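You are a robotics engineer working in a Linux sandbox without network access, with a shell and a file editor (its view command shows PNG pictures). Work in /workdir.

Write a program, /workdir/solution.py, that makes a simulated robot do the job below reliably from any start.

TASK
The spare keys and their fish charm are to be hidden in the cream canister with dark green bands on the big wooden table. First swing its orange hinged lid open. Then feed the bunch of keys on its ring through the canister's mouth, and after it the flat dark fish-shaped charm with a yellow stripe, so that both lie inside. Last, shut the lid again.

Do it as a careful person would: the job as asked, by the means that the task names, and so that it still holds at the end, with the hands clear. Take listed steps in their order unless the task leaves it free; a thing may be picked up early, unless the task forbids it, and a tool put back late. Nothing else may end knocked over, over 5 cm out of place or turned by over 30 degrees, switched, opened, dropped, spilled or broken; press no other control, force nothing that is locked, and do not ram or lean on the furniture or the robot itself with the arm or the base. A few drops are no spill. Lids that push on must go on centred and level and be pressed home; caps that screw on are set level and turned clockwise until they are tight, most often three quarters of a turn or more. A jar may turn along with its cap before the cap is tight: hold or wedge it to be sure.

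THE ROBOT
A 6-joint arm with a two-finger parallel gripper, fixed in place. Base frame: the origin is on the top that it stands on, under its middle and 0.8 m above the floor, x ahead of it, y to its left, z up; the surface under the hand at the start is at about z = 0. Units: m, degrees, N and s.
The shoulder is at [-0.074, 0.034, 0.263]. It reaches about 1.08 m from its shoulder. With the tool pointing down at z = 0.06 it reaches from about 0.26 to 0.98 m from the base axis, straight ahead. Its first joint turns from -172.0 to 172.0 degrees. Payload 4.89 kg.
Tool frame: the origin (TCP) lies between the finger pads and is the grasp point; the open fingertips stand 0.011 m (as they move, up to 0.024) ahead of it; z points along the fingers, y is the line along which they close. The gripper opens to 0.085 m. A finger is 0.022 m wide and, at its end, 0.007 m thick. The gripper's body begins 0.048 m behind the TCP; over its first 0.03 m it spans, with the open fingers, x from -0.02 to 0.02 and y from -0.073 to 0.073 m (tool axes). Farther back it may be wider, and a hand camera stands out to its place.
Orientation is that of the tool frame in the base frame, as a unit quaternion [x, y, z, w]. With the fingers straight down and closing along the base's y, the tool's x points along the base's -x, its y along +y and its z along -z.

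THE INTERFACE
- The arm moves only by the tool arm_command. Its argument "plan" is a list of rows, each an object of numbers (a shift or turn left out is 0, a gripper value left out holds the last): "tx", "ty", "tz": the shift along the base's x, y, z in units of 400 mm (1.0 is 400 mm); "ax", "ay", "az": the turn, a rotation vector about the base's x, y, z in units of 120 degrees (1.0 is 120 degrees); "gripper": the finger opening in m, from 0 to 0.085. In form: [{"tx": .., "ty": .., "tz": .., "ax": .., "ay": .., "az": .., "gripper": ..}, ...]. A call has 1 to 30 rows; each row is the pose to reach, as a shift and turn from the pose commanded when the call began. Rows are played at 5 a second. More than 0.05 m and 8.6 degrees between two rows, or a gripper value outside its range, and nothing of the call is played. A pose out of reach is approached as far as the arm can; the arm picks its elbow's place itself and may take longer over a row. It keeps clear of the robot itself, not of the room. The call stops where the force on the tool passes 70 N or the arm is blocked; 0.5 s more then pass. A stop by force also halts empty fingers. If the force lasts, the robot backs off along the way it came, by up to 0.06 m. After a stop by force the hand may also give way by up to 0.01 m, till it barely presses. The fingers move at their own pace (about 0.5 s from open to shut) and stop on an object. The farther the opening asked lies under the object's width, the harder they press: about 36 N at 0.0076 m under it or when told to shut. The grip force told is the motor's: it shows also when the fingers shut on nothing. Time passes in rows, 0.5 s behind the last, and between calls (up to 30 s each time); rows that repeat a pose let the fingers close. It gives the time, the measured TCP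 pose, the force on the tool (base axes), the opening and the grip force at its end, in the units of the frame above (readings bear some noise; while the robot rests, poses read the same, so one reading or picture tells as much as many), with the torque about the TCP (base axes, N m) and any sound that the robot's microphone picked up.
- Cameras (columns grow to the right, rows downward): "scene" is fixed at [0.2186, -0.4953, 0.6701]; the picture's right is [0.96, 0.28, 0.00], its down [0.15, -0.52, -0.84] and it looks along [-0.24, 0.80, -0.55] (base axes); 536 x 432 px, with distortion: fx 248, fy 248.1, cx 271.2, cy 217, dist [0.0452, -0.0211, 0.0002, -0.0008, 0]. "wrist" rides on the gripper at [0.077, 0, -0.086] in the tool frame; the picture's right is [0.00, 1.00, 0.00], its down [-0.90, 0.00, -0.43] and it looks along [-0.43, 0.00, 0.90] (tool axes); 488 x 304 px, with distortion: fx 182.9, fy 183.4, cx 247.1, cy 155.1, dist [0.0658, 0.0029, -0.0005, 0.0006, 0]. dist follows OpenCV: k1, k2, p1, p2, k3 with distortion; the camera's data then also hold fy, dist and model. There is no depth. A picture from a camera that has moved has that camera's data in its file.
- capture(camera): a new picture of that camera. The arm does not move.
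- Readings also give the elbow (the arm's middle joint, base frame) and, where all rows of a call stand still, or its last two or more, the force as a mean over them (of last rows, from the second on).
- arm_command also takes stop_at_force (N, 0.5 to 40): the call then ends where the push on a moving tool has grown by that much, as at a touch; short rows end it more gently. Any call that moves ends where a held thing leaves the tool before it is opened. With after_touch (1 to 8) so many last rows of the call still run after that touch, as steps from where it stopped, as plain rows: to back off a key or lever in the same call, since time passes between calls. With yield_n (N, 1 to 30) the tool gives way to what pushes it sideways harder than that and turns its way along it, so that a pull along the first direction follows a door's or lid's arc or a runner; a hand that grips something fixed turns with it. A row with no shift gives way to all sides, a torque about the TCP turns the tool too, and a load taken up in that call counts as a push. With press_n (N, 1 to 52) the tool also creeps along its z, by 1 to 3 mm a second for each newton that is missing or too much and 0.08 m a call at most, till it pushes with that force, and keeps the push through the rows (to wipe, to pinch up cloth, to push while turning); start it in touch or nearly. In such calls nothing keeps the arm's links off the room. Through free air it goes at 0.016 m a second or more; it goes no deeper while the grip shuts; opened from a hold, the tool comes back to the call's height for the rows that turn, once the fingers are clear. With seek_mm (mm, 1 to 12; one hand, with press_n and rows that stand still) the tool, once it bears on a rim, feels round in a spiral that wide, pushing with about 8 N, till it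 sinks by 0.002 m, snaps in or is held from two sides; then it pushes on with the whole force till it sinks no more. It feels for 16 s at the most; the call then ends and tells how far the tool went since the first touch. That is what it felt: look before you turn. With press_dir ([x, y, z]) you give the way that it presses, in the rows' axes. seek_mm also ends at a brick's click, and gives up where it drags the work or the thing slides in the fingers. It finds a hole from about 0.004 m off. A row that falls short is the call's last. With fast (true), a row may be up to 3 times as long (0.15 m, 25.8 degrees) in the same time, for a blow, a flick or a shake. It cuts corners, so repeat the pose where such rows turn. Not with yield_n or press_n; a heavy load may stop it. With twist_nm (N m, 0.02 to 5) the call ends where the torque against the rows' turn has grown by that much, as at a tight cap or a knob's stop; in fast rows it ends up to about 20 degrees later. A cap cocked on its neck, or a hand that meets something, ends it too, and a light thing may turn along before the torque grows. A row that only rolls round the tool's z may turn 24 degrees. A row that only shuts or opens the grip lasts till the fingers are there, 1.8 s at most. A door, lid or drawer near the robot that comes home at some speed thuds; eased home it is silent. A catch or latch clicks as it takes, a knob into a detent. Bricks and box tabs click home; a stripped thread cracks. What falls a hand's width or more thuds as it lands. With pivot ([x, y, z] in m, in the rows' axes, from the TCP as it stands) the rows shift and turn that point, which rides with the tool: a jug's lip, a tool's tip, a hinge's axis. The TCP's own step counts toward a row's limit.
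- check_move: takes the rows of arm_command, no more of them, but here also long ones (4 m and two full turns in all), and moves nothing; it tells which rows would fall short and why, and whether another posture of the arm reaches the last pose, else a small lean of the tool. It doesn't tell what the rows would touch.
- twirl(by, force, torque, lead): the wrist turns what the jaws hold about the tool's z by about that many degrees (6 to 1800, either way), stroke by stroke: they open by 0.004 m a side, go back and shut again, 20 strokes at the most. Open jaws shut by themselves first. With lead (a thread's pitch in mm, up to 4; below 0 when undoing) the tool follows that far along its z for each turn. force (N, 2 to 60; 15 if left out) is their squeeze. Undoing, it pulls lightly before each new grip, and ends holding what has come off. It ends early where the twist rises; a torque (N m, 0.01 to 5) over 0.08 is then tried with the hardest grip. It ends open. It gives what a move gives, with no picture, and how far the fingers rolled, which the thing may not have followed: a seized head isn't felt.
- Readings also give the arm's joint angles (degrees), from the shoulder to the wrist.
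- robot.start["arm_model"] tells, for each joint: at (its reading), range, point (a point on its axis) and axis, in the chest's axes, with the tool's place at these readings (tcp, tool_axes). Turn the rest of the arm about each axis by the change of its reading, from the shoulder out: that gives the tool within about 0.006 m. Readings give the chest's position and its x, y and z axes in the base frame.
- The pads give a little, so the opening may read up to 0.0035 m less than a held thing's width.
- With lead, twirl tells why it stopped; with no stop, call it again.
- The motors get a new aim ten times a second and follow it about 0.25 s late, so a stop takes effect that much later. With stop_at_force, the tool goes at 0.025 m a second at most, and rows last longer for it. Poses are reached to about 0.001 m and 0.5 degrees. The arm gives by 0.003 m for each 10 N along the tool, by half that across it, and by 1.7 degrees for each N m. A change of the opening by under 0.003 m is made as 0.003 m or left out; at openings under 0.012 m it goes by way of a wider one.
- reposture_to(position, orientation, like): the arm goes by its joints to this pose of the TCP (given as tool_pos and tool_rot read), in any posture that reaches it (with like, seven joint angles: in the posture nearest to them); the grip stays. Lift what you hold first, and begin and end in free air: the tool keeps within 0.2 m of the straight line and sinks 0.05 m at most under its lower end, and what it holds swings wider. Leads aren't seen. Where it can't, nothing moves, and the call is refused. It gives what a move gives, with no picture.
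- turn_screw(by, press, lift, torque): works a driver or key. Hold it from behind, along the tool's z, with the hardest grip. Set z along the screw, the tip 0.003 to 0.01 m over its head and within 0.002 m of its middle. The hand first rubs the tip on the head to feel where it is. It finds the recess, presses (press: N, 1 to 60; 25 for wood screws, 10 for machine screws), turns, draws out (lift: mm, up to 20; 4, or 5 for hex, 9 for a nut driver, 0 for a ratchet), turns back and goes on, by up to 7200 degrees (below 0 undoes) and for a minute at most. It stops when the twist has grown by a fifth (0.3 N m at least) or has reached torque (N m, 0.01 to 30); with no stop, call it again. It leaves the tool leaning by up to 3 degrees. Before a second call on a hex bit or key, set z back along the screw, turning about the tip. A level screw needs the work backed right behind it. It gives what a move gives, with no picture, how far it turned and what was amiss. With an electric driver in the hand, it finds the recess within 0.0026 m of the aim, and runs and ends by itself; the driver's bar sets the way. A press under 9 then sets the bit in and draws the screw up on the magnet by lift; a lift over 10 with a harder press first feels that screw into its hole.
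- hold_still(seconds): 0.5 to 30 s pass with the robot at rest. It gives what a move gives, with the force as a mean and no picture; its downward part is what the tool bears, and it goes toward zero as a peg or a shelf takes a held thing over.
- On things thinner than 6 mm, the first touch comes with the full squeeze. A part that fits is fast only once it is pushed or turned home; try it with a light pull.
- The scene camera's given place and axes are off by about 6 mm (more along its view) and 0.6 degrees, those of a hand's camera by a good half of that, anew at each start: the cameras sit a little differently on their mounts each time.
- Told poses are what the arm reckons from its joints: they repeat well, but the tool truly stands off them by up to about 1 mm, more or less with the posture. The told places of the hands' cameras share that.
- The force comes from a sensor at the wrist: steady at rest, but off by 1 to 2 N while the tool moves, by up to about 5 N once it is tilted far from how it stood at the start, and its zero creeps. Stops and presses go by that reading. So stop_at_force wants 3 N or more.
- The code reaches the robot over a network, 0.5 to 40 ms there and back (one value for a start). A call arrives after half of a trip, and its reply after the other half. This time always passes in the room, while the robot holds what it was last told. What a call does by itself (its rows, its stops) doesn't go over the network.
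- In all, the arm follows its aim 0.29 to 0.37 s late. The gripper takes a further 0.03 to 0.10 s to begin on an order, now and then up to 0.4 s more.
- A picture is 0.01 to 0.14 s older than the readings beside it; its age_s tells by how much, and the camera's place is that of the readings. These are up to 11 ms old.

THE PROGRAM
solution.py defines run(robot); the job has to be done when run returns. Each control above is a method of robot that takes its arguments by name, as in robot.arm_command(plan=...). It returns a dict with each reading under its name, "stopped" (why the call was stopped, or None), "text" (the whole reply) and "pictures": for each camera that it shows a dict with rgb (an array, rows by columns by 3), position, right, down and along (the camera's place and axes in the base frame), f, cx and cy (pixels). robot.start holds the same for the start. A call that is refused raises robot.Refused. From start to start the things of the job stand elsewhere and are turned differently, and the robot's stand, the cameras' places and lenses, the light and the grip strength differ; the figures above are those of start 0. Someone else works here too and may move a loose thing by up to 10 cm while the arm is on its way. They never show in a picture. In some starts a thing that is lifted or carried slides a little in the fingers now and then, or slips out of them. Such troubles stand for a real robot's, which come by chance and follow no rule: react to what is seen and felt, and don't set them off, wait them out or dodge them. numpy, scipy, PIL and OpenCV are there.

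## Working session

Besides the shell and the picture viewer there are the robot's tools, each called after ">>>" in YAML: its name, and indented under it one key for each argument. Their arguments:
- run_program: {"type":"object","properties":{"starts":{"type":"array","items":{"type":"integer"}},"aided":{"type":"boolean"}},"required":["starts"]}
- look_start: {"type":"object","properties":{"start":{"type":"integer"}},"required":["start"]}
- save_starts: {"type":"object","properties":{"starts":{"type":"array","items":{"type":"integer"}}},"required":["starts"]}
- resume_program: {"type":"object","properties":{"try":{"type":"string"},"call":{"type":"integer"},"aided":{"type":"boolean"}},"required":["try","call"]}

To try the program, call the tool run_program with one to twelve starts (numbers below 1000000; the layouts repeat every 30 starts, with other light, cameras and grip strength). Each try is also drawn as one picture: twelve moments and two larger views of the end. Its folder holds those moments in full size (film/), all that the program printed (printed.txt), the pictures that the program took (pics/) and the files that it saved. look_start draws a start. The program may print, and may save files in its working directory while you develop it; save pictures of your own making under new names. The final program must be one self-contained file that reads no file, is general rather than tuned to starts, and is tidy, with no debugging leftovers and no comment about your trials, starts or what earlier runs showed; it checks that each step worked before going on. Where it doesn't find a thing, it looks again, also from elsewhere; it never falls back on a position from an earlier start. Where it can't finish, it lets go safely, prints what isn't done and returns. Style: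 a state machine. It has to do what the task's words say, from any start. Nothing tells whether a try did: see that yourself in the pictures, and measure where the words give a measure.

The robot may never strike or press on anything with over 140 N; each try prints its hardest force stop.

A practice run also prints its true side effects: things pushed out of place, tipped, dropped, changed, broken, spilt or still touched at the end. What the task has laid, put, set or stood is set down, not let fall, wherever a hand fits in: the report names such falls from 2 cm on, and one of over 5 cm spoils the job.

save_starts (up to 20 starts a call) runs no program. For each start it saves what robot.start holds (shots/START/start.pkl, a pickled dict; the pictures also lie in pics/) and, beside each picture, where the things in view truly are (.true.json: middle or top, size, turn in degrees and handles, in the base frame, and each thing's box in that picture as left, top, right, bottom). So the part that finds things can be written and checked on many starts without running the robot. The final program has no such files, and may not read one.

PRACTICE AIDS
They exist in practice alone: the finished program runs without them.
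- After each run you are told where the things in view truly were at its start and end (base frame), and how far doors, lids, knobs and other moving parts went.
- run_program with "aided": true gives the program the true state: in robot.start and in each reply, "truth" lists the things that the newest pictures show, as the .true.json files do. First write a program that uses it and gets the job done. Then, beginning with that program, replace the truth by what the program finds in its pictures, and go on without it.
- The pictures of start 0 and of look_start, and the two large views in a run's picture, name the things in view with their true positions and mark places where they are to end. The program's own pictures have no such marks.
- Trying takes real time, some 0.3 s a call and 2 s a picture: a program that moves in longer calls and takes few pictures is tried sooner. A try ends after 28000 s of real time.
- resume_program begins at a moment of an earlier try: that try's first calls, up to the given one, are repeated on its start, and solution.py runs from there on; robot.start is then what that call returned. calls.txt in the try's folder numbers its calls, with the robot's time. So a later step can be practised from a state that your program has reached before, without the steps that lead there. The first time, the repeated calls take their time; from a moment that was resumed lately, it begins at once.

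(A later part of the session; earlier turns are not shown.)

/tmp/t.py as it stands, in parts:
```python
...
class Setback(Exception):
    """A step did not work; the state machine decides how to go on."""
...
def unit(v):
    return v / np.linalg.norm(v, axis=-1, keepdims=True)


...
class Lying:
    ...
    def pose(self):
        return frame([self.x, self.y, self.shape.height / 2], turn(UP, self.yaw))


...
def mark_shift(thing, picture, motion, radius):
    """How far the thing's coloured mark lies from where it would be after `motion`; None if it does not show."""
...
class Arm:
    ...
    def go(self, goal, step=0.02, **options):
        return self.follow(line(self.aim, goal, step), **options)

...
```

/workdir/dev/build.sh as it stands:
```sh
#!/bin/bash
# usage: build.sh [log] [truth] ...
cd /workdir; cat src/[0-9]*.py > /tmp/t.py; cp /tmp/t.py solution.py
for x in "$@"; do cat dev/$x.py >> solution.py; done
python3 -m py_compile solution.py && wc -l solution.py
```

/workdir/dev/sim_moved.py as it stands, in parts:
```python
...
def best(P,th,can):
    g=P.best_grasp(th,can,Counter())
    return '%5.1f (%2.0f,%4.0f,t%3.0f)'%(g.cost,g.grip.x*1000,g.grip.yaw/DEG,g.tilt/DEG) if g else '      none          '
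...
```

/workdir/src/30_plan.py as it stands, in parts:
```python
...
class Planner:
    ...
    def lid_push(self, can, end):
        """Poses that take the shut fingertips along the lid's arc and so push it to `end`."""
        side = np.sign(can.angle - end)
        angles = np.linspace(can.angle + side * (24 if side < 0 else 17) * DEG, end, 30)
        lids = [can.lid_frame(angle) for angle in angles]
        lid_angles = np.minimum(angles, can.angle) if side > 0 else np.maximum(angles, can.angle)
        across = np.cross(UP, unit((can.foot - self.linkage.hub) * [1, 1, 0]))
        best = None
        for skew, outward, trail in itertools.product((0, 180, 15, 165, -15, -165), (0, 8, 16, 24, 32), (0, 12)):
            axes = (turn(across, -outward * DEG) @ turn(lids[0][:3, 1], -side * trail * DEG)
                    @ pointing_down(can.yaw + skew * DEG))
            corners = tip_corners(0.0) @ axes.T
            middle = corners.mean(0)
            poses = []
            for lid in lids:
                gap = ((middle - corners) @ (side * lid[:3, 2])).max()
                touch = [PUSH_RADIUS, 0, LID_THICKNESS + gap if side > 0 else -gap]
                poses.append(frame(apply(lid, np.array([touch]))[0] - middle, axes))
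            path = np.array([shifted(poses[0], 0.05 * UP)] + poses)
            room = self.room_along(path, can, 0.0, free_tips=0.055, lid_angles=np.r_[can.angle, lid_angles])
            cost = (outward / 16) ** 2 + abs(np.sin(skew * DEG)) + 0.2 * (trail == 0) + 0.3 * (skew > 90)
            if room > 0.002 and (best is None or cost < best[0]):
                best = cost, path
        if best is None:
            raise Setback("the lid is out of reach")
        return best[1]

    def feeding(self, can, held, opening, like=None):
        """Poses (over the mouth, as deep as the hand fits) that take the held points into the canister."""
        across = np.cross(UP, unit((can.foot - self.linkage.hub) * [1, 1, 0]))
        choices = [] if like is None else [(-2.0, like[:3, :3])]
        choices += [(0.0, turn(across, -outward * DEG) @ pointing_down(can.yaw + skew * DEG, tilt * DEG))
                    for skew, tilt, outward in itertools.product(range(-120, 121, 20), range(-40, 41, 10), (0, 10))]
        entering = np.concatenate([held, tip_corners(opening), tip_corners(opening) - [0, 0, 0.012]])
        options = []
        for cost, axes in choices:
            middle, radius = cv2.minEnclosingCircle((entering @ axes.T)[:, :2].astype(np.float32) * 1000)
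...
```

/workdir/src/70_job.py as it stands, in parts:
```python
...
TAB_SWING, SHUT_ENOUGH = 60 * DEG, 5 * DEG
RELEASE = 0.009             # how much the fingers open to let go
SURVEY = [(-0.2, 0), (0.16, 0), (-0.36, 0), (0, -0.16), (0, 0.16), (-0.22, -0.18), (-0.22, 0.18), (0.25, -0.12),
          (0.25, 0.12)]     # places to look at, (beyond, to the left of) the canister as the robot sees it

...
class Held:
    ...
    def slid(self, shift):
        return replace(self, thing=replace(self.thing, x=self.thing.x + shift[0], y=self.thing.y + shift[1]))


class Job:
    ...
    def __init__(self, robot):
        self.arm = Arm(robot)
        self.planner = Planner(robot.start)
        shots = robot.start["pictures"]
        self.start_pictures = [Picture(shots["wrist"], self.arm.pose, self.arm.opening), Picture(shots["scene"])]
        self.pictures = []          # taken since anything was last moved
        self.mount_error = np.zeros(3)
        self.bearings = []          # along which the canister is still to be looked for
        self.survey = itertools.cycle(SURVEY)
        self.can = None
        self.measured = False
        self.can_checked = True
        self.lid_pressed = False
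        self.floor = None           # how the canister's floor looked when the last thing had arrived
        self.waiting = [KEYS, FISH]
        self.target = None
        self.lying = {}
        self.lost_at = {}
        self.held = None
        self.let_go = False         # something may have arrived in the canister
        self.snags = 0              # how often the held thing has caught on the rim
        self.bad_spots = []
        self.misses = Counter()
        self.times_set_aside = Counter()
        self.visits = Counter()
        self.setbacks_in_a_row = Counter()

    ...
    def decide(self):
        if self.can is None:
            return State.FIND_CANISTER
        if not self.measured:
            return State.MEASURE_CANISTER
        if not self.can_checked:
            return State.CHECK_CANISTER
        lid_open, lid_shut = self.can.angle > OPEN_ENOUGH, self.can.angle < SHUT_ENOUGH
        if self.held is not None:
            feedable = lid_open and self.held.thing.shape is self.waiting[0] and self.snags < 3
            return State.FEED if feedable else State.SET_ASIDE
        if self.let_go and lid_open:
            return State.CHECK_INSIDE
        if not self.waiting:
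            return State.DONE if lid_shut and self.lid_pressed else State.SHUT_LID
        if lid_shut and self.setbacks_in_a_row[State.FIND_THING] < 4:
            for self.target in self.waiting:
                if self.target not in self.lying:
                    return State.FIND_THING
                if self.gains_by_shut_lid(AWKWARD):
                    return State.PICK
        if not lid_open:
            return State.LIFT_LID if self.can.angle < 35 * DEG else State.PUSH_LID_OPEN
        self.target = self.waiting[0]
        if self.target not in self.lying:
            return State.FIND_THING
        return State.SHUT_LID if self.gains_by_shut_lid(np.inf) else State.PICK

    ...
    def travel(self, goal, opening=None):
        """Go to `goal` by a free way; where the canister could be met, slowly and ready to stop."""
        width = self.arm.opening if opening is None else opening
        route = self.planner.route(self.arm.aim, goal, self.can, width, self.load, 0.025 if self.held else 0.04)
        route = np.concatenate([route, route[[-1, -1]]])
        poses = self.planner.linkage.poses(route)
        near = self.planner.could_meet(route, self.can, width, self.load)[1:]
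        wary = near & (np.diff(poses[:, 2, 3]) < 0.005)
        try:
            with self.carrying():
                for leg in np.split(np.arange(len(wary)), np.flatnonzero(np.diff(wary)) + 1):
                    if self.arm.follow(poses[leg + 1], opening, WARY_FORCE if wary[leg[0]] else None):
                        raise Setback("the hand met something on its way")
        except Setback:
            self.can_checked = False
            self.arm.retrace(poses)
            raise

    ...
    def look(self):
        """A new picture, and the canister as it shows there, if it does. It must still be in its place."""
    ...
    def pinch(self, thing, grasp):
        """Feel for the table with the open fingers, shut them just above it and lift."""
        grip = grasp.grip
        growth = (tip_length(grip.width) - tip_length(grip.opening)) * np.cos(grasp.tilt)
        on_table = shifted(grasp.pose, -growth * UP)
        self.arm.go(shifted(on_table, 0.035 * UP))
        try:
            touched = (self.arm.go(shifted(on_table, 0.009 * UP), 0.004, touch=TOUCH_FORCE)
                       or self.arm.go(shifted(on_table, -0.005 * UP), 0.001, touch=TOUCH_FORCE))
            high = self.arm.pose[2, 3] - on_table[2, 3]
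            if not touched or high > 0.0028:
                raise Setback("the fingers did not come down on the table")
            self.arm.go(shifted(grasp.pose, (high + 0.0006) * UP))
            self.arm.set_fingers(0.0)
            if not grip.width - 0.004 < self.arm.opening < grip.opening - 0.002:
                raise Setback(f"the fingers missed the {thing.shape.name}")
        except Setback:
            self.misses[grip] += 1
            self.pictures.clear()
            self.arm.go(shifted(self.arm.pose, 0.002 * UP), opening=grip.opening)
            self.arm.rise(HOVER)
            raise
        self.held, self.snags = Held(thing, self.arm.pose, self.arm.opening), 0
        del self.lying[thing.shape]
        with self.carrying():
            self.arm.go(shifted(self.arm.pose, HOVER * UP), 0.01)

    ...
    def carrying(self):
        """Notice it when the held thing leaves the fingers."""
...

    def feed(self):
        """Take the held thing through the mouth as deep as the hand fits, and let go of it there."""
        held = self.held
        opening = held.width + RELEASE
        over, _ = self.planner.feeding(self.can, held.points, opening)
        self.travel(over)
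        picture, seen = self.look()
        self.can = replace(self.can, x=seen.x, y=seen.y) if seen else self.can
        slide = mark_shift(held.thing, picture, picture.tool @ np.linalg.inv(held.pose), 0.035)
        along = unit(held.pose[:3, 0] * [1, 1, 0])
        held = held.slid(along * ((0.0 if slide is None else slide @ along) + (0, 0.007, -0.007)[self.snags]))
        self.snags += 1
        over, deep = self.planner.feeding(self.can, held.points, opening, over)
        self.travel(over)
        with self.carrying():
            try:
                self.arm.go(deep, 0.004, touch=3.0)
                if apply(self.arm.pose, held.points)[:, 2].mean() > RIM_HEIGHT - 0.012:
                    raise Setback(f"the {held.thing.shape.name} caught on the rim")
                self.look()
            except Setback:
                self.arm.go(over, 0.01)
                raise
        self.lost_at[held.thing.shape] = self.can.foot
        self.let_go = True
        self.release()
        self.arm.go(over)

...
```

```bash
cd /workdir; cat dev/log.py dev/verify.py dev/brief.py; ls runs | tail -30
```

```text
# ================= DEV: logging
import pickle, time as _time
np.set_printoptions(precision=4, suppress=True, linewidth=200)
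_out = open("log.txt", "w", buffering=1)
_print = print
def print(*a):
    _print(*a, file=_out)
    if not str(a[0]).startswith(("  ", "==")): _print(*a)
_LOG = {"pics": [], "state": None, "truth": {}, "n": 0}
def _truth_of(reply):
    T = {}
    for t in reply.get("truth") or []:
        T.setdefault(t["name"], t)
    return T
_photo = Arm.photograph
def _photograph(self):
    reply = self.robot.capture(camera="wrist"); _LOG["n"] += 1
    p = Picture(reply["pictures"]["wrist"], self.pose, self.opening)
    p.truth = _truth_of(reply); _LOG["truth"].update(p.truth)
    _LOG["pics"].append(dict(n=_LOG["n"], shot={k: (np.array(v) if k == "rgb" else v) for k, v in p.shot.items()}, target=_LOG.get("target"), held=_LOG.get("held"), can=_LOG["job"].can and tuple(map(float, (_LOG["job"].can.x, _LOG["job"].can.y, _LOG["job"].can.yaw, _LOG["job"].can.angle))), mount=_LOG["job"].mount_error, state=_LOG["state"], tool=self.pose, opening=self.opening, truth=reply.get("truth"), known=dict(_LOG["truth"])))
    with open("log.pkl", "ab") as f: pickle.dump(_LOG["pics"].pop(), f)
    print("   pic", _LOG["n"], "eye", p.eye, " ".join("%s %s %s/%s" % (k[-4:], t["centre"], t.get("yaw", t.get("now")), t.get("tilt")) for k, t in sorted(p.truth.items()) if k in ("tea canister", "tea canister lid", "bunch of keys", "fish magnet")))
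    return p
Arm.photograph = _photograph
_cmd = Arm.command
_note = Arm.note
def _note2(self, reply):
    _LOG["reply"] = reply; return _note(self, reply)
Arm.note = _note2
def _command(self, rows, fingers, **options):
    before = self.aim
    _cmd(self, rows, fingers, **options); reply = _LOG["reply"]; _LOG["n"] += 1
    aim = rows[-1][:3, 3]
    snd = [l for l in reply["text"].split("\n") if "sound" in l or "heard" in l]
    print("   %3d t%.1f rows %d" % (_LOG["n"], reply["t"], len(rows)), options or "", "p", self.pose[:3, 3], "err", np.round(1000 * (self.pose[:3, 3] - aim), 1), "F", reply["contact_force"], "op", reply["opening"], (reply["stopped"] or "")[:50], snd or "")
    if not reply["stopped"] and np.linalg.norm(self.pose[:3, 3] - aim) > 0.004: print("   SHORT", reply["text"][:330].replace("\n", " "), reply["joint angles"])
    for k, t in _truth_of(reply).items():
        if k in ("tea canister", "bunch of keys", "fish magnet"):
            old = _LOG.setdefault("live", {}).get(k); _LOG["live"][k] = t
            if old and t["foot_top_z"][0] < 0.002 and old["foot_top_z"][0] < 0.002 and np.linalg.norm(np.subtract(t["centre"], old["centre"])) > 0.004:
                print("MOVED call", _LOG["n"], "t %.0f" % reply["t"], _LOG["state"], k, old["centre"][:2], old["yaw"], "->", t["centre"][:2], t["yaw"], "tool", before[:3, 3].round(2), self.pose[:3, 3].round(2))
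    return reply["stopped"]
Arm.command = _command
def _wrap(name):
    f = getattr(Job, name)
    def g(self):
        _LOG["job"] = self; _LOG["state"] = name; _LOG["target"] = self.target.name if self.target else None; _LOG["held"] = self.held.thing.shape.name if self.held else None
        print("==", name, self.target.name if self.target else "", self.can and "can %.4f %.4f yaw %.1f lid %.1f" % (self.can.x, self.can.y, self.can.yaw / DEG, self.can.angle / DEG), "cpu %.1f" % _time.process_time())
        return f(self)
    setattr(Job, name, g)
for _s in State:
    if hasattr(Job, _s.name.lower()): _wrap(_s.name.lower())
_init = Job.__init__
def _init2(self, robot):
    _init(self, robot)
    for p in self.start_pictures: p.truth = _truth_of(robot.start)
    _LOG["truth"].update(_truth_of(robot.start))
Job.__init__ = _init2

def _spy(name, show):
    f = globals()[name]
    def g(*a, **k):
        r = f(*a, **k); print("     ", name, show(r)); return r
    globals()[name] = g
_c = lambda c: c and "%.4f %.4f yaw %.1f lid %.1f" % (c.x, c.y, c.yaw / DEG, c.angle / DEG)
for _n in ("spot_canister", "follow_canister", "survey_canister"): _spy(_n, _c)
_spy("measure_shut_canister", lambda r: r and (_c(r[0]), r[1] * 1000))
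_spy("find", lambda t: t and "%s %.4f %.4f yaw %.1f face %d" % (t.shape.name, t.x, t.y, t.yaw / DEG, t.face))
_spy("mark_shift", lambda r: None if r is None else np.round(1000 * r, 1))
_pinch = Job.pinch
def _pinch2(self, thing, grasp):
    print("      grasp", grasp.grip.x, grasp.grip.y, round(grasp.grip.yaw / DEG), "tilt", round(grasp.tilt / DEG), "cost %.2f" % grasp.cost); _pinch(self, thing, grasp)
Job.pinch = _pinch2
import sys; sys.path.insert(0,'/workdir/dev')
from data import *
for run in [r for a in sys.argv[1:] for r in runs(a+'*')]:
    R=records(run); ins=[r for r in R if r['state']=='check_inside']
    if not ins: print(run,'NO INSIDE'); continue
    T=ins[-1]['T']; c=true_can(ins[-1]); s=run
    for n in NAMES.values():
        s+='  %s r%.3f z%.3f'%(n[:4],np.hypot(T[n]['centre'][0]-c.x,T[n]['centre'][1]-c.y),T[n]['centre'][2]) if n in T else '  %s ?'%n
    print(s,'lid',R[-1]['T'].get('tea canister lid',{}).get('now'),R[-1]['state'])
import sys,re
for run in sys.argv[1:]:
    print('##',run); last=None
    for l in open(f'/workdir/runs/{run}/log.txt'):
        l=l.rstrip()
        if l.startswith('=='): print(l[:75])
        elif 'pic' in l[:7]:
            m=re.search(r'ster (\[.*?\] \S+)',l)
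            if m and m.group(1)!=last: last=m.group(1); print('     pic',l.split()[1],'canister',last)
        elif not l.startswith('  '): print('!!',l[:100])
020_start27
021_start16
021_start2
021_start27
021_start3
021_start4
021_start5
022_start10
022_start16
022_start17
022_start18
022_start19
022_start21
022_start22
022_start27
023_start30
023_start31
023_start36
023_start37
023_start46
023_start48
023_start53
023_start55
023_start56
023_start57
023_start58
023_start59
024_start19
024_start30
024_start56
```

```bash
cd /workdir; ls -la --time-style=full-iso runs/024_start*/ src solution.py | head -70; python3 dev/verify.py 024; for r in 024_start19 024_start30 024_start56; do cat runs/$r/printed.txt; tail -1 runs/$r/calls.txt; done
```

```text
-rw-r--r-- 1 agent agent 80603 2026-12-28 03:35:20.275600524 +0000 solution.py

runs/024_start19/:
total 5416
drwxr-xr-x  4 agent agent    4096 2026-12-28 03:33:32.092864153 +0000 .
drwxr-xr-x 69 agent agent    4096 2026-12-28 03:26:59.024410185 +0000 ..
-rw-r--r--  1 agent agent    1080 1970-01-01 00:00:00.000000000 +0000 calls.txt
drwxr-xr-x  2 agent agent    4096 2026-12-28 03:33:32.084864154 +0000 film
-rw-r--r--  1 agent agent 1384622 1970-01-01 00:00:00.000000000 +0000 film.png
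-rw-r--r--  1 agent agent 4040208 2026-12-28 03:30:30.844872293 +0000 log.pkl
-rw-r--r--  1 agent agent    7261 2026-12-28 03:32:40.769095650 +0000 log.txt
drwxr-xr-x  2 agent agent    4096 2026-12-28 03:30:30.831755936 +0000 pics
-rw-r--r--  1 agent agent     751 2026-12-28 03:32:40.769095650 +0000 printed.txt
-rw-r--r--  1 agent agent   79473 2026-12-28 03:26:59.024410185 +0000 solution.py

runs/024_start30/:
total 5536
drwxr-xr-x  4 agent agent    4096 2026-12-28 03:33:41.424863734 +0000 .
drwxr-xr-x 69 agent agent    4096 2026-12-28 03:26:59.024410185 +0000 ..
-rw-r--r--  1 agent agent    1080 1970-01-01 00:00:00.000000000 +0000 calls.txt
drwxr-xr-x  2 agent agent    4096 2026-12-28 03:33:41.416863735 +0000 film
-rw-r--r--  1 agent agent 1511979 1970-01-01 00:00:00.000000000 +0000 film.png
-rw-r--r--  1 agent agent 4036324 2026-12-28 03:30:28.180872413 +0000 log.pkl
-rw-r--r--  1 agent agent    7349 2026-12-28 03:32:43.683307169 +0000 log.txt
drwxr-xr-x  2 agent agent    4096 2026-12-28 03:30:28.171514089 +0000 pics
-rw-r--r--  1 agent agent     751 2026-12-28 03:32:43.683307169 +0000 printed.txt
-rw-r--r--  1 agent agent   79473 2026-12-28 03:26:59.028311567 +0000 solution.py

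runs/024_start56/:
total 5572
drwxr-xr-x  4 agent agent    4096 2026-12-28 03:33:28.708864305 +0000 .
drwxr-xr-x 69 agent agent    4096 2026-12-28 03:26:59.024410185 +0000 ..
-rw-r--r--  1 agent agent    1077 1970-01-01 00:00:00.000000000 +0000 calls.txt
drwxr-xr-x  2 agent agent    4096 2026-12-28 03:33:28.696864306 +0000 film
-rw-r--r--  1 agent agent 1552772 1970-01-01 00:00:00.000000000 +0000 film.png
-rw-r--r--  1 agent agent 4033623 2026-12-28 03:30:18.780872835 +0000 log.pkl
-rw-r--r--  1 agent agent    7262 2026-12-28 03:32:33.834421257 +0000 log.txt
drwxr-xr-x  2 agent agent    4096 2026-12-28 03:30:18.769285574 +0000 pics
-rw-r--r--  1 agent agent     748 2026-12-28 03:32:33.834421257 +0000 printed.txt
-rw-r--r--  1 agent agent   79473 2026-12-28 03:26:58.355817190 +0000 solution.py

src:
total 100
drwxr-xr-x 2 agent agent  4096 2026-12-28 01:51:31.833924898 +0000 .
drwxr-xr-x 9 agent agent  4096 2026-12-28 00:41:22.205328057 +0000 ..
-rw-r--r-- 1 agent agent  3171 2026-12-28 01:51:31.833924898 +0000 00_head.py
-rw-r--r-- 1 agent agent  4749 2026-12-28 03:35:20.258471134 +0000 10_models.py
-rw-r--r-- 1 agent agent  3252 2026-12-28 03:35:20.258715248 +0000 15_things.py
-rw-r--r-- 1 agent agent  4837 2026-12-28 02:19:43.174011921 +0000 20_kin.py
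-rw-r--r-- 1 agent agent 16123 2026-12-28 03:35:20.257821880 +0000 30_plan.py
-rw-r--r-- 1 agent agent  3748 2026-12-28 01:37:33.936646404 +0000 40_picture.py
-rw-r--r-- 1 agent agent  9117 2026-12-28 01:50:25.727799172 +0000 45_cansight.py
-rw-r--r-- 1 agent agent  6514 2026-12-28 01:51:31.824507095 +0000 50_sight.py
-rw-r--r-- 1 agent agent  3028 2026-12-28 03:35:20.260071807 +0000 60_arm.py
-rw-r--r-- 1 agent agent 21551 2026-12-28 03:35:20.259836944 +0000 70_job.py
024_start19 NO INSIDE
024_start30 NO INSIDE
024_start56 NO INSIDE
t 79.4 op 0.0089 gf 39 rel [34.2  0.6 22.4] 0
t 83.0 op 0.0089 gf 40 rel [34.2  0.6 22.3] 0
t 86.7 op 0.0089 gf 40 rel [34.2  0.6 22.2] 0
t 90.3 op 0.0085 gf 40 rel [34.2  0.6 22.3] 0
t 93.9 op 0.0085 gf 40 rel [34.2  0.6 22.2] 0
t 95.3 op 0.0085 gf 40 rel [34.1  0.8 22.6] 0
t 96.7 op 0.0085 gf 40 rel [34.2  0.2 21.9] 0
t 98.1 op 0.0085 gf 40 rel [34.9  0.2 22.4] 0
t 99.5 op 0.0085 gf 40 rel [34.3  0.4 22.5] 0
t 100.9 op 0.0085 gf 40 rel [34.7  0.1 21.8] 0
t 102.3 op 0.0085 gf 40 rel [34.4  0.2 22. ] 0
t 103.8 op 0.0085 gf 40 rel [34.3  0.9 22.4] 0
t 105.2 op 0.0085 gf 40 rel [34.4  0.5 22.3] 0
t 106.6 op 0.0085 gf 40 rel [33.9  0.4 22.3] 0
t 108.0 op 0.0085 gf 40 rel [34.1  0.3 22.3] 0
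Gave up at SHUT_LID. Not done: the lid shut over them.
51 109.0 s arm_command
t 79.5 op 0.0085 gf 23 rel [38.6  1.4 16.1] 0
t 83.1 op 0.0085 gf 22 rel [38.7  1.5 16. ] 0
t 86.7 op 0.0085 gf 22 rel [38.7  1.5 16. ] 0
t 90.3 op 0.0085 gf 23 rel [38.7  1.5 16. ] 0
t 93.9 op 0.0085 gf 23 rel [38.7  1.5 16. ] 0
t 95.3 op 0.0085 gf 23 rel [38.8  1.4 15.9] 0
t 96.7 op 0.0085 gf 23 rel [38.8  1.6 15.6] 0
t 98.1 op 0.0085 gf 23 rel [39.   1.6 15.9] 0
t 99.5 op 0.0085 gf 22 rel [38.7  0.6 16.1] 0
t 100.9 op 0.0085 gf 23 rel [38.6  1.3 15.4] 0
t 102.3 op 0.0085 gf 23 rel [38.7  1.6 15.5] 0
t 103.7 op 0.0085 gf 23 rel [38.5  1.6 15.9] 0
t 105.0 op 0.0085 gf 22 rel [38.6  0.8 16.3] 0
t 106.5 op 0.0085 gf 23 rel [38.7  1.5 15.5] 0
t 107.8 op 0.0085 gf 22 rel [39.1  0.8 16.4] 0
Gave up at SHUT_LID. Not done: the lid shut over them.
51 108.8 s arm_command
t 74.3 op 0.0084 gf 37 rel [33.6 -0.2 21.6] 0
t 77.9 op 0.0084 gf 37 rel [33.7 -0.1 21.6] 0
t 81.5 op 0.0084 gf 37 rel [33.7 -0.1 21.6] 0
t 85.2 op 0.0084 gf 37 rel [33.7 -0.1 21.6] 0
t 88.8 op 0.0084 gf 36 rel [33.7 -0.1 21.6] 0
t 90.2 op 0.0084 gf 37 rel [33.9  0.1 21.6] 0
t 91.6 op 0.0084 gf 36 rel [33.6 -0.2 21.6] 0
t 93.0 op 0.0084 gf 36 rel [33.1 -0.3 21.1] 0
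t 94.5 op 0.0084 gf 37 rel [33.9 -0.1 21.9] 0
t 95.9 op 0.0084 gf 37 rel [33.9 -0.2 21.5] 0
t 97.3 op 0.0084 gf 37 rel [33.6 -0.4 21. ] 0
t 98.7 op 0.0084 gf 37 rel [33.9  0.1 21.5] 0
t 100.2 op 0.0084 gf 36 rel [33.6 -0.3 22.9] 2
t 101.6 op 0.0084 gf 38 rel [33.1 -0.3 23.2] 2
t 103.0 op 0.0084 gf 37 rel [33.1 -0.6 23.1] 2
Gave up at SHUT_LID. Not done: the lid shut over them.
51 104.0 s arm_command
```

```bash
cd /workdir; python3 - <<'E'
import re
p='src/70_job.py'; s=open(p).read()
s=s.replace('''RELEASE = 0.009             # how much the fingers open to let go
''','''RELEASE = 0.009             # how much the fingers open to let go
NUDGES = (0, 0.007, -0.007)     # shifts of the aim at the mouth, one for each try with the same hold
''')
s=s.replace("self.snags = 0              # how often the held thing has caught on the rim","self.nudges = []            # those not yet tried with the thing that is held")
s=s.replace("feedable = lid_open and self.held.thing.shape is self.waiting[0] and self.snags < 3","feedable = lid_open and self.held.thing.shape is self.waiting[0] and self.nudges")
s=s.replace("self.held, self.snags = Held(thing, self.arm.pose, self.arm.opening), 0","self.held, self.nudges = Held(thing, self.arm.pose, self.arm.opening), list(NUDGES)")
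old=s[s.index("    def feed(self):"):s.index("        with self.carrying():\n            try:\n                self.arm.go(deep")]
new='''    def way_in(self, held, like=None):
        poses = self.planner.feeding(self.can, held.points, held.width + RELEASE, like)
        if poses is None:
            self.nudges.clear()
            raise Setback(f"the {held.thing.shape.name} does not fit through the mouth as it is held")
        return poses

    def feed(self):
        """Take the held thing through the mouth as deep as the hand fits, and let go of it there."""
        held = self.held
        over, _ = self.way_in(held)
        self.travel(over)
        picture, seen = self.look()
        self.can = replace(self.can, x=seen.x, y=seen.y) if seen else self.can
        slide = mark_shift(held.thing, picture, picture.tool @ np.linalg.inv(held.pose), 0.035)
        along = unit(held.pose[:3, 0] * [1, 1, 0])
        held = held.slid(along * ((0.0 if slide is None else slide @ along) + self.nudges.pop(0)))
        over, deep = self.way_in(held, over)
        self.travel(over)
'''
s=s.replace(old,new)
open(p,'w').write(s)
p='src/30_plan.py'; s=open(p).read()
s=s.replace('''        if best is None:
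            raise Setback("the hand does not fit over the mouth")
        return best[1:]
''','''        return best and best[1:]
''')
s=s.replace('"""Poses (over the mouth, as deep as the hand fits) that take the held points into the canister."""','"""Poses (over the mouth, as deep as the hand fits) that take the held points inside, or None."""')
open(p,'w').write(s)
E
grep -n "snags\|feeding" src/*.py dev/*.py | grep -v "^dev/base\|exp" ; dev/build.sh log
```

```text
src/30_plan.py:227:    def feeding(self, can, held, opening, like=None):
src/70_job.py:412:        poses = self.planner.feeding(self.can, held.points, held.width + RELEASE, like)
dev/sim3.py:39:            try: over,deep=P.feeding(op,h.points,h.width+RELEASE)
1630 solution.py
```

>>> run_program:
  starts: [86,76,87,78,62,63]
  aided: true

```text
start 86: the program ran to its end; ended at 212 s after 93 calls; force stops 0; side effects: none; picture: runs/025_start86/film.png
truly, at the start (base frame, m): tea canister lid middle [0.036, 0.712, 0.134], turned to -0.0 degrees (shut 0.0, open 110.0); bunch of keys middle [0.045, 0.444, 0.003], turned -54.0 degrees; tea canister middle [0.036, 0.711, 0.065], turned 170.0 degrees; fish magnet middle [0.0, 0.843, 0.003], turned -90.0 degrees; walnut cracker lever middle [-0.698, 0.42, 0.213], turned to 98.0 degrees (shut 0.0, open 100.0)
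truly, at the end (base frame, m): tea canister lid middle [0.036, 0.712, 0.134], turned to -0.0 degrees (shut 0.0, open 110.0); tea canister middle [0.036, 0.711, 0.065], turned 172.0 degrees; cork middle [-0.08, 0.48, 0.015], turned -90.0 degrees; walnut middle [-0.2, 0.543, 0.016], turned -147.0 degrees; shelled walnut middle [-0.22, 0.68, 0.006], turned -90.0 degrees; shelled walnut middle [-0.22, 0.716, 0.006], turned -90.0 degrees; walnut middle [-0.2, 0.5, 0.016], turned -97.0 degrees; shelled walnut middle [-0.256, 0.68, 0.006], turned -90.0 degrees; walnut middle [-0.245, 0.544, 0.016], turned 80.0 degrees; shelled walnut middle [-0.256, 0.716, 0.006], turned -90.0 degrees; walnut middle [-0.245, 0.501, 0.015], turned 103.0 degrees; shelled walnut middle [-0.292, 0.68, 0.006], turned -90.0 degrees; shelled walnut middle [-0.292, 0.716, 0.006], turned -90.0 degrees; steel catch bowl middle [-0.26, 0.87, 0.023], turned -166.0 degrees
truly, parts that move: tea canister lid turns from 0 (shut) to 110 (open) degrees: -0 at the start, -0 to 105.8 on the way, -0 at the end; walnut cracker lever turns from 0 (shut) to 100 (open) degrees: 98 at the start, 98 to 98 on the way, 98 at the end
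MOVED call 34 t 83 pick bunch of keys [0.045, 0.444] -54.0 -> [0.071, 0.515] -53.0 tool [0.07 0.4  0.12] [0.06 0.42 0.07]
PICK: the bunch of keys did not stay in place

start 76: the program ran to its end; ended at 280 s after 122 calls; force stops 0; side effects: none; picture: runs/025_start76/film.png
truly, at the start (base frame, m): tea canister lid middle [0.118, 0.878, 0.134], turned to -0.0 degrees (shut 0.0, open 110.0); bunch of keys middle [0.108, 0.682, 0.003], turned 74.0 degrees; tea canister middle [0.117, 0.879, 0.065], turned 63.0 degrees; fish magnet middle [0.05, 0.993, 0.003], turned -90.0 degrees; pomegranate middle [-0.179, 0.48, 0.034], turned -21.0 degrees; pomegranate middle [-0.269, 0.481, 0.034], turned 126.0 degrees; pomegranate middle [-0.179, 0.393, 0.035], turned 50.0 degrees; pomegranate middle [-0.267, 0.393, 0.034], turned 47.0 degrees; walnut middle [-0.195, 0.651, 0.015], turned 103.0 degrees; walnut middle [-0.15, 0.65, 0.016], turned -97.0 degrees; walnut middle [-0.195, 0.694, 0.016], turned 80.0 degrees
truly, at the end (base frame, m): tea canister lid middle [0.119, 0.879, 0.134], turned to -0.0 degrees (shut 0.0, open 110.0); tea canister middle [0.118, 0.88, 0.065], turned 62.0 degrees; shelled walnut middle [-0.17, 0.83, 0.006], turned -90.0 degrees; cork middle [-0.03, 0.63, 0.015], turned -90.0 degrees; shelled walnut middle [-0.206, 0.866, 0.006], turned -90.0 degrees; shelled walnut middle [-0.206, 0.83, 0.006], turned -90.0 degrees; walnut middle [-0.15, 0.693, 0.016], turned -147.0 degrees; steel catch bowl middle [-0.21, 1.02, 0.023], turned -166.0 degrees; shelled walnut middle [-0.242, 0.866, 0.006], turned -90.0 degrees; walnut middle [-0.15, 0.65, 0.016], turned -97.0 degrees; shelled walnut middle [-0.242, 0.83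, 0.006], turned -90.0 degrees; walnut middle [-0.195, 0.694, 0.016], turned 80.0 degrees; ripe tomato middle [-0.15, 1.153, 0.023], turned -106.0 degrees; walnut middle [-0.195, 0.651, 0.015], turned 103.0 degrees; brass pestle middle [-0.33, 0.815, 0.075], turned -90.0 degrees; ripe tomato middle [-0.218, 1.153, 0.024], turned -131.0 degrees
truly, parts that move: tea canister lid turns from 0 (shut) to 110 (open) degrees: -0 at the start, -0 to 106.6 on the way, -0 at the end
MOVED call 58 t 142 pick bunch of keys [0.11, 0.681] 71.0 -> [0.111, 0.687] 72.0 tool [0.12 0.71 0.03] [0.12 0.71 0.07]
PICK: the bunch of keys slipped out of the fingers

start 87: the program ran to its end; ended at 246 s after 104 calls; force stops 0; side effects: none; picture: runs/025_start87/film.png
truly, at the start (base frame, m): tea canister lid middle [0.113, 0.873, 0.134], turned to -0.0 degrees (shut 0.0, open 110.0); bunch of keys middle [0.052, 0.734, 0.003], turned 117.0 degrees; tea canister middle [0.114, 0.873, 0.065], turned -116.0 degrees; fish magnet middle [0.05, 0.993, 0.003], turned -90.0 degrees
truly, at the end (base frame, m): tea canister lid middle [0.113, 0.872, 0.134], turned to -0.0 degrees (shut 0.0, open 110.0); tea canister middle [0.114, 0.872, 0.065], turned -117.0 degrees; cork middle [-0.03, 0.63, 0.015], turned -90.0 degrees; shelled walnut middle [-0.17, 0.83, 0.006], turned -90.0 degrees; shelled walnut middle [-0.17, 0.866, 0.006], turned -90.0 degrees; walnut middle [-0.15, 0.693, 0.016], turned -147.0 degrees; walnut middle [-0.15, 0.65, 0.016], turned -97.0 degrees; shelled walnut middle [-0.206, 0.83, 0.006], turned -90.0 degrees; shelled walnut middle [-0.206, 0.866, 0.006], turned -90.0 degrees; walnut middle [-0.195, 0.694, 0.016], turned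 80.0 degrees
truly, parts that move: tea canister lid turns from 0 (shut) to 110 (open) degrees: -0 at the start, -0 to 106.2 on the way, -0 at the end

start 78: the program ran to its end; ended at 200 s after 88 calls; force stops 0; side effects: none; picture: runs/025_start78/film.png
truly, at the start (base frame, m): tea canister lid middle [0.638, 0.491, 0.134], turned to -0.0 degrees (shut 0.0, open 110.0); bunch of keys middle [0.421, 0.523, 0.003], turned -45.0 degrees; tea canister middle [0.637, 0.49, 0.065], turned 112.0 degrees; fish magnet middle [0.702, 0.632, 0.003], turned -135.0 degrees
truly, at the end (base frame, m): tea canister lid middle [0.638, 0.489, 0.134], turned to -0.0 degrees (shut 0.0, open 110.0); tea canister middle [0.637, 0.488, 0.065], turned 113.0 degrees; cork middle [0.389, 0.431, 0.015], turned -135.0 degrees; walnut middle [0.348, 0.561, 0.016], turned 168.0 degrees; shelled walnut middle [0.431, 0.672, 0.006], turned -135.0 degrees; shelled walnut middle [0.456, 0.697, 0.006], turned -135.0 degrees; walnut middle [0.318, 0.53, 0.016], turned -142.0 degrees; walnut middle [0.317, 0.593, 0.016], turned 35.0 degrees; shelled walnut middle [0.405, 0.697, 0.006], turned -135.0 degrees; shelled walnut middle [0.431, 0.722, 0.006], turned -135.0 degrees; walnut middle [0.287, 0.563, 0.015], turned 58.0 degrees; shelled walnut middle [0.38, 0.722, 0.006], turned -135.0 degrees; shelled walnut middle [0.405, 0.748, 0.006], turned -135.0 degrees; steel catch bowl middle [0.537, 0.834, 0.023], turned 149.0 degrees; brass pestle middle [0.307, 0.774, 0.075], turned -135.0 degrees
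truly, parts that move: tea canister lid turns from 0 (shut) to 110 (open) degrees: -0 at the start, -0 to 105.6 on the way, -0 at the end

start 62: the program ran to its end; ended at 258 s after 121 calls; force stops 0; side effects: none; picture: runs/025_start62/film.png
truly, at the start (base frame, m): tea canister lid middle [0.588, 0.546, 0.134], turned to -0.0 degrees (shut 0.0, open 110.0); bunch of keys middle [0.46, 0.502, 0.003], turned 18.0 degrees; tea canister middle [0.589, 0.545, 0.065], turned -152.0 degrees; fish magnet middle [0.702, 0.632, 0.003], turned -135.0 degrees
truly, at the end (base frame, m): tea canister lid middle [0.599, 0.469, 0.134], turned to -0.0 degrees (shut 0.0, open 110.0); tea canister middle [0.6, 0.468, 0.065], turned -152.0 degrees; cork middle [0.389, 0.431, 0.015], turned -135.0 degrees; walnut middle [0.348, 0.561, 0.016], turned 168.0 degrees; walnut middle [0.318, 0.53, 0.016], turned -142.0 degrees; shelled walnut middle [0.431, 0.672, 0.006], turned -135.0 degrees; shelled walnut middle [0.456, 0.697, 0.006], turned -135.0 degrees; walnut middle [0.317, 0.593, 0.016], turned 35.0 degrees; shelled walnut middle [0.405, 0.697, 0.006], turned -135.0 degrees; walnut middle [0.287, 0.563, 0.015], turned 58.0 degrees; shelled walnut middle [0.431, 0.722, 0.006], turned -135.0 degrees; shelled walnut middle [0.38, 0.722, 0.006], turned -135.0 degrees
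truly, parts that move: tea canister lid turns from 0 (shut) to 110 (open) degrees: -0 at the start, -0 to 104.9 on the way, -0 at the end
MOVED call 8 t 22 pick tea canister [0.589, 0.545] -152.0 -> [0.599, 0.47] -152.0 tool [0.58 0.47 0.22] [0.72 0.57 0.18]
PICK: the canister is not where it was
CHECK_CANISTER: the canister has to be looked at in its new place
LIFT_LID: a finger met the lid

start 63: the program ran to its end; ended at 287 s after 123 calls; force stops 0; side effects: none; picture: runs/025_start63/film.png
truly, at the start (base frame, m): tea canister lid middle [0.579, 0.565, 0.134], turned to -0.0 degrees (shut 0.0, open 110.0); bunch of keys middle [0.262, 0.416, 0.003], turned 23.0 degrees; tea canister middle [0.579, 0.566, 0.065], turned -14.0 degrees; fish magnet middle [0.667, 0.667, 0.003], turned -135.0 degrees; pomegranate middle [0.142, 0.466, 0.034], turned -66.0 degrees; pomegranate middle [0.079, 0.53, 0.034], turned 81.0 degrees; pomegranate middle [0.08, 0.405, 0.035], turned 5.0 degrees; pomegranate middle [0.018, 0.467, 0.034], turned 2.0 degrees; walnut middle [0.251, 0.598, 0.015], turned 58.0 degrees; walnut middle [0.282, 0.565, 0.016], turned -142.0 degrees; dried lime middle [0.011, 0.329, 0.015], turned 68.0 degrees; dried lime middle [-0.021, 0.36, 0.015], turned -73.0 degrees; dried lime middle [0.043, 0.297, 0.015], turned 76.0 degrees; walnut middle [0.282, 0.628, 0.016], turned 35.0 degrees; walnut middle [0.313, 0.596, 0.016], turned 168.0 degrees; cork middle [0.354, 0.467, 0.015], turned -135.0 degrees
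truly, at the end (base frame, m): tea canister lid middle [0.58, 0.566, 0.134], turned to -0.0 degrees (shut 0.0, open 110.0); tea canister middle [0.58, 0.567, 0.065], turned -14.0 degrees; shelled walnut middle [0.421, 0.732, 0.006], turned -135.0 degrees; shelled walnut middle [0.396, 0.707, 0.006], turned -135.0 degrees; shelled walnut middle [0.396, 0.758, 0.006], turned -135.0 degrees; shelled walnut middle [0.37, 0.732, 0.006], turned -135.0 degrees; steel catch bowl middle [0.502, 0.87, 0.023], turned 149.0 degrees; walnut middle [0.313, 0.596, 0.016], turned 168.0 degrees; cork middle [0.354, 0.467, 0.015], turned -135.0 degrees; shelled walnut middle [0.37, 0.783, 0.006], turned -135.0 degrees; shelled walnut middle [0.345, 0.758, 0.006], turned -135.0 degrees; walnut middle [0.282, 0.628, 0.016], turned 35.0 degrees; ripe tomato middle [0.639, 0.922, 0.023], turned -151.0 degrees; walnut middle [0.282, 0.565, 0.016], turned -142.0 degrees; walnut middle [0.251, 0.598, 0.015], turned 58.0 degrees; brass pestle middle [0.272, 0.81, 0.075], turned -135.0 degrees
truly, parts that move: tea canister lid turns from 0 (shut) to 110 (open) degrees: -0 at the start, -0 to 105.5 on the way, -0 at the end
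FEED: the bunch of keys slipped out of the fingers
```

```bash
cd /workdir; python3 dev/verify.py 025; python3 dev/brief.py 025_start62; grep -n -B22 -A6 "a finger met" runs/025_start62/log.txt | cut -c1-230
```

```text
025_start62  bunc r0.005 z0.007  fish r0.003 z0.014 lid -0.0 check_canister
025_start63  bunc r0.004 z0.007  fish r0.005 z0.013 lid -0.0 check_canister
025_start76  bunc r0.007 z0.007  fish r0.006 z0.014 lid -0.0 check_canister
025_start78  bunc r0.001 z0.007  fish r0.006 z0.014 lid -0.0 check_canister
025_start86  bunc r0.002 z0.007  fish r0.009 z0.013 lid -0.0 check_canister
025_start87  bunc r0.006 z0.007  fish r0.008 z0.014 lid -0.0 check_canister
## 025_start62
== find_canister  None cpu 0.4
     pic 2 canister [0.589, 0.545, 0.065] -152.0/0
== measure_canister  can 0.5840 0.5485 yaw 0.0 lid 0.0 cpu 1.1
== find_thing bunch of keys can 0.5878 0.5459 yaw 117.9 lid 0.0 cpu 1.6
== find_thing fish can 0.5878 0.5459 yaw 117.9 lid 0.0 cpu 2.4
== pick fish can 0.5878 0.5459 yaw 117.9 lid 0.0 cpu 4.4
!! MOVED call 8 t 22 pick tea canister [0.589, 0.545] -152.0 -> [0.599, 0.47] -152.0 tool [0.58 0.47 0.
     pic 10 canister [0.599, 0.47, 0.065] -152.0/0
!! PICK: the canister is not where it was
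== check_canister fish can 0.5878 0.5459 yaw 117.9 lid 0.0 cpu 4.7
!! CHECK_CANISTER: the canister has to be looked at in its new place
== check_canister fish can 0.5985 0.4693 yaw 117.9 lid 0.4 cpu 5.3
== pick fish can 0.5985 0.4696 yaw 99.8 lid 0.1 cpu 6.4
== set_aside fish can 0.5985 0.4696 yaw 99.8 lid 0.1 cpu 7.4
== lift_lid fish can 0.5985 0.4696 yaw 99.8 lid 0.1 cpu 7.6
!! LIFT_LID: a finger met the lid
== check_canister fish can 0.5981 0.4701 yaw 100.9 lid 0.1 cpu 7.7
     pic 42 canister [0.599, 0.468, 0.065] -152.0/0
== lift_lid fish can 0.5987 0.4693 yaw 117.0 lid 1.4 cpu 8.4
== push_lid_open fish can 0.5985 0.4701 yaw 117.7 lid 60.0 cpu 8.6
     pic 54 canister [0.6, 0.468, 0.065] -152.0/0
== check_canister fish can 0.5985 0.4701 yaw 117.7 lid 105.0 cpu 9.3
== pick bunch of keys can 0.5986 0.4696 yaw 118.2 lid 101.8 cpu 10.0
== feed bunch of keys can 0.5986 0.4696 yaw 118.2 lid 101.8 cpu 11.0
== check_inside bunch of keys can 0.5990 0.4700 yaw 118.2 lid 101.8 cpu 12.
== pick fish can 0.5990 0.4700 yaw 118.2 lid 101.8 cpu 12.5
== feed fish can 0.5990 0.4700 yaw 118.2 lid 101.8 cpu 13.5
== check_inside fish can 0.5986 0.4695 yaw 118.2 lid 101.8 cpu 14.6
== shut_lid fish can 0.5986 0.4695 yaw 118.2 lid 101.8 cpu 14.9
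== check_canister fish can 0.5986 0.4695 yaw 118.2 lid 6.0 cpu 15.4
51-    22 t50.0 rows 7 {'stop_at_force': 4.0} p [0.7057 0.6365 0.0298] err [-0.2  0.  -0. ] F [-0.5, 0.6, 0.0] op 0.0522  
52-    23 t53.4 rows 14 {'stop_at_force': 4.0} p [0.7061 0.6369 0.0202] err [0.2 0.4 4.4] F [-0.2, 0.7, 1.0] op 0.0522 stopped in row 14: the force on the tool changed b 
53-    24 t54.2 rows 1  p [0.7055 0.6362 0.0219] err [-0.4 -0.3 -0.8] F [-0.6, 1.4, 0.1] op 0.0522  
54-    25 t56.2 rows 2  p [0.7053 0.6359 0.0229] err [-0.6 -0.6  0.3] F [0.1, 1.1, 0.4] op 0.0392  
55-    26 t58.1 rows 6  p [0.7051 0.6357 0.0725] err [-0.2 -0.2 -0.4] F [-0.2, 0.9, -0.6] op 0.0392  
56-== set_aside fish can 0.5985 0.4696 yaw 99.8 lid 0.1 cpu 7.4
57-    27 t60.9 rows 10  p [0.6015 0.6399 0.1739] err [ 0.1 -0.7 -0.4] F [-0.1, 0.4, -0.1] op 0.0392  
58-    28 t66.0 rows 7 {'stop_at_force': 7.0} p [0.6012 0.6395 0.0727] err [-0.2 -1.1 -0.2] F [0.0, 0.9, 0.2] op 0.0392  
59-    29 t68.5 rows 9 {'stop_at_force': 4.0} p [0.6014 0.6397 0.0299] err [ 0.  -0.9  0. ] F [0.1, 0.4, -0.1] op 0.0392  
60-    30 t71.0 rows 13 {'stop_at_force': 4.0} p [0.6014 0.6401 0.0231] err [ 0.  -0.5  6.2] F [-0.1, 0.5, 0.6] op 0.0392 stopped in row 10: the force on the tool changed b 
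61-    31 t72.3 rows 2  p [0.6014 0.6401 0.0231] err [0. 0. 0.] F [-0.2, 0.7, 0.1] op 0.0486  
62-    32 t73.6 rows 3  p [0.6009 0.6398 0.073 ] err [-0.5 -0.3 -0.1] F [-0.2, 0.5, 0.0] op 0.0486  
63-== lift_lid fish can 0.5985 0.4696 yaw 99.8 lid 0.1 cpu 7.6
64-    33 t75.2 rows 4  p [0.599  0.634  0.1726] err [-0.2  0.4 -0.2] F [-0.1, 0.3, -0.3] op 0.0399  
65-    34 t77.5 rows 6 {'stop_at_force': 7.0} p [0.5876 0.5955 0.1728] err [-0.1  0.4 -0.1] F [0.4, 0.7, 0.4] op 0.0399  
66-    35 t79.8 rows 8  p [0.581  0.5665 0.1854] err [-0.7 -0.2  0.3] F [0.3, 1.3, 0.4] op 0.0399  
67-   pic 36 eye [0.5846 0.5445 0.2988] keys [0.46, 0.502, 0.003] 18.0/0 gnet [0.596, 0.635, 0.003] -139.0/0 ster [0.599, 0.47, 0.065] -152.0/0  lid [0.598, 0.471, 0.134] -0.0/None
68-      follow_canister 0.5982 0.4703 yaw 99.8 lid 0.2
69-    37 t80.7 rows 1  p [0.5789 0.5668 0.1852] err [-0.6 -0.1  0.1] F [0.7, 0.9, 0.3] op 0.0399  
70-    38 t83.3 rows 9 {'stop_at_force': 4.0} p [0.5831 0.5474 0.15  ] err [-0.7  2.6  3.9] F [0.5, 1.0, 0.4] op 0.0399 stopped in row 9: the force on the tool changed by 
71-    39 t84.3 rows 2  p [0.583  0.5475 0.1503] err [-0.1  0.1  0.3] F [0.7, 0.7, 0.6] op 0.0399  
72-    40 t85.6 rows 3  p [0.5784 0.5698 0.1895] err [-0.3  0.2  0.2] F [0.3, 0.4, -0.1] op 0.0399  
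73:LIFT_LID: a finger met the lid
74-== check_canister fish can 0.5981 0.4701 yaw 100.9 lid 0.1 cpu 7.7
75-    41 t88.0 rows 8  p [0.5978 0.5241 0.2085] err [-0.3  0.1  0.6] F [0.0, 0.8, -0.2] op 0.0399  
76-   pic 42 eye [0.5979 0.4712 0.3109] keys [0.46, 0.502, 0.003] 18.0/0 gnet [0.596, 0.635, 0.003] -139.0/0 ster [0.599, 0.468, 0.065] -152.0/0  lid [0.599, 0.469, 0.134] -0.0/None
77-      survey_canister 0.5987 0.4693 yaw 117.0 lid 1.4
78-== lift_lid fish can 0.5987 0.4693 yaw 117.0 lid 1.4 cpu 8.4
79-    43 t91.3 rows 10  p [0.5543 0.5565 0.1886] err [ 0.  -0.   0.5] F [0.6, 0.7, 0.4] op 0.0399  
```

```bash
cd /workdir; sed -n 18,42p runs/025_start62/log.txt | cut -c1-230; ls runs/025_start62/pics; cat dev/data.py; cat dev/mont.py
```

```text
      mark_shift [ 0.4  0.3 -0. ]
      find fish 0.7018 0.6329 yaw 225.0 face 0
== pick fish can 0.5878 0.5459 yaw 117.9 lid 0.0 cpu 4.4
     8 t21.6 rows 6  p [0.719  0.5691 0.1755] err [ 0.2 -0.1  0. ] F [-0.5, 0.7, -0.1] op 0.0851  
MOVED call 8 t 22 pick tea canister [0.589, 0.545] -152.0 -> [0.599, 0.47] -152.0 tool [0.58 0.47 0.22] [0.72 0.57 0.18]
     9 t24.6 rows 4 {'stop_at_force': 7.0} p [0.7188 0.569  0.1289] err [-0.  -0.2  0.6] F [-0.2, 1.2, 0.0] op 0.0851  
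   pic 10 eye [0.702  0.6337 0.2239] keys [0.46, 0.502, 0.003] 18.0/0 gnet [0.702, 0.632, 0.003] -135.0/0 ster [0.599, 0.47, 0.065] -152.0/0  lid [0.598, 0.471, 0.134] -0.0/None
      follow_canister None
PICK: the canister is not where it was
== check_canister fish can 0.5878 0.5459 yaw 117.9 lid 0.0 cpu 4.7
    11 t27.2 rows 9  p [0.6017 0.4933 0.2085] err [-0.  -0.6  0.6] F [-0.2, 1.0, -0.6] op 0.0851  
   pic 12 eye [0.587  0.5461 0.3108] keys [0.46, 0.502, 0.003] 18.0/0 gnet [0.702, 0.632, 0.003] -135.0/0 ster [0.599, 0.47, 0.065] -152.0/0  lid [0.598, 0.471, 0.134] -0.0/None
      survey_canister 0.5985 0.4693 yaw 117.6 lid 0.4
CHECK_CANISTER: the canister has to be looked at in its new place
== check_canister fish can 0.5985 0.4693 yaw 117.9 lid 0.4 cpu 5.3
    13 t30.9 rows 12  p [0.6452 0.4421 0.2584] err [ 0.  -0.2  0.5] F [-1.1, 1.7, -0.5] op 0.0851  
   pic 14 eye [0.598  0.4697 0.3606] keys [0.46, 0.502, 0.003] 18.0/0 gnet [0.702, 0.632, 0.003] -135.0/0 ster [0.599, 0.47, 0.065] -152.0/0  lid [0.598, 0.471, 0.134] -0.0/None
      survey_canister 0.5985 0.4696 yaw 99.8 lid 0.1
== pick fish can 0.5985 0.4696 yaw 99.8 lid 0.1 cpu 6.4
    15 t34.0 rows 6  p [0.7394 0.5943 0.1755] err [-0.5 -0.5 -0.7] F [-0.7, 1.3, -0.7] op 0.0851  
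    16 t37.3 rows 4 {'stop_at_force': 7.0} p [0.7395 0.5947 0.1213] err [-0.4 -0.1  0.4] F [-0.6, 0.9, 0.0] op 0.0851  
   pic 17 eye [0.7011 0.6335 0.224 ] keys [0.46, 0.502, 0.003] 18.0/0 gnet [0.702, 0.632, 0.003] -135.0/0 ster [0.599, 0.47, 0.065] -152.0/0  lid [0.598, 0.471, 0.134] -0.0/None
      follow_canister 0.5976 0.4688 yaw 99.8 lid 0.1
      mark_shift [ 0.4 -0.6 -0. ]
      find fish 0.7009 0.6314 yaw 225.0 face 0
000_scene.json
000_scene.png
000_wrist.json
000_wrist.png
002_wrist.json
002_wrist.png
005_wrist.json
005_wrist.png
009_wrist.json
009_wrist.png
013_wrist.json
013_wrist.png
016_wrist.json
016_wrist.png
018_wrist.json
018_wrist.png
022_wrist.json
022_wrist.png
027_wrist.json
027_wrist.png
048_wrist.json
048_wrist.png
055_wrist.json
055_wrist.png
058_wrist.json
058_wrist.png
071_wrist.json
071_wrist.png
073_wrist.json
073_wrist.png
080_wrist.json
080_wrist.png
084_wrist.json
084_wrist.png
086_wrist.json
086_wrist.png
099_wrist.json
099_wrist.png
104_wrist.json
104_wrist.png
108_wrist.json
108_wrist.png
112_wrist.json
112_wrist.png
116_wrist.json
116_wrist.png
126_wrist.json
126_wrist.png
131_wrist.json
131_wrist.png
137_wrist.json
137_wrist.png
140_wrist.json
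140_wrist.png
142_wrist.json
142_wrist.png
149_wrist.json
149_wrist.png
import sys,glob,pickle,os,numpy as np,cv2
sys.path[:0]=['/tmp','/workdir/dev']
import t
from t import *
from mont import mont
np.set_printoptions(precision=4,suppress=True,linewidth=200)
NAMES={'bunch of keys':'bunch of keys','fish':'fish magnet'}
def records(run):
    out=[]
    with open(f'/workdir/runs/{run}/log.pkl','rb') as f:
        while True:
            try: r=pickle.load(f)
            except EOFError: break
            r['run']=run; r['T']={}
            for x in r['truth'] or []: r['T'].setdefault(x['name'],x)
            out.append(r)
    return out
def runs(pattern='*'):
    return sorted(p.split('/')[-2] for p in glob.glob(f'/workdir/runs/{pattern}/log.pkl') if p.split('/')[-2][:3] not in ('012','014','015','017'))
def pic(r,err=None):
    p=Picture(r['shot'],r['tool'],r['opening'])
    return p if err is None else p.correct(err)
def true_can(r):
    T=r['known']
    if 'tea canister lid' not in T: return None
    l=T['tea canister lid']; ax=np.array(l['axis']); u=unit(np.array([-ax[1],ax[0]]))
    if 'tea canister' in T and ('tea canister' in r['T'] or 'tea canister lid' not in r['T']):
        c=T['tea canister']['centre']; yaw=np.radians(T['tea canister']['yaw']-90)
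    else: c=np.array(l['pivot'][:2])+0.054*u; yaw=np.arctan2(u[1],u[0])
    return Canister(float(c[0]),float(c[1]),float(yaw),float(np.radians(max(l['now'],0))))
def bgr(x): return np.clip(x,0,255).astype(np.uint8)[:,:,::-1].copy()
import sys, cv2, numpy as np
def mont(files,out,n=3,scale=1.0,crop=None):
    ims=[]
    for f in files:
        im=cv2.imread(f) if isinstance(f,str) else f
        if crop: im=im[crop[1]:crop[3],crop[0]:crop[2]]
        im=cv2.resize(im,None,fx=scale,fy=scale,interpolation=cv2.INTER_CUBIC)
        if isinstance(f,str): cv2.putText(im,f.split('/')[-1][:9],(3,14),0,0.5,(0,255,0),1)
        ims.append(im)
    H=max(i.shape[0] for i in ims); W=max(i.shape[1] for i in ims)
    ims=[cv2.copyMakeBorder(i,0,H-i.shape[0],0,W-i.shape[1],0) for i in ims]
    while len(ims)%n: ims.append(np.zeros_like(ims[0]))
    cv2.imwrite(out,np.vstack([np.hstack(ims[i:i+n]) for i in range(0,len(ims),n)]))
if __name__=='__main__':
    mont(sys.argv[4:],sys.argv[1],int(sys.argv[2]),float(sys.argv[3]))
```

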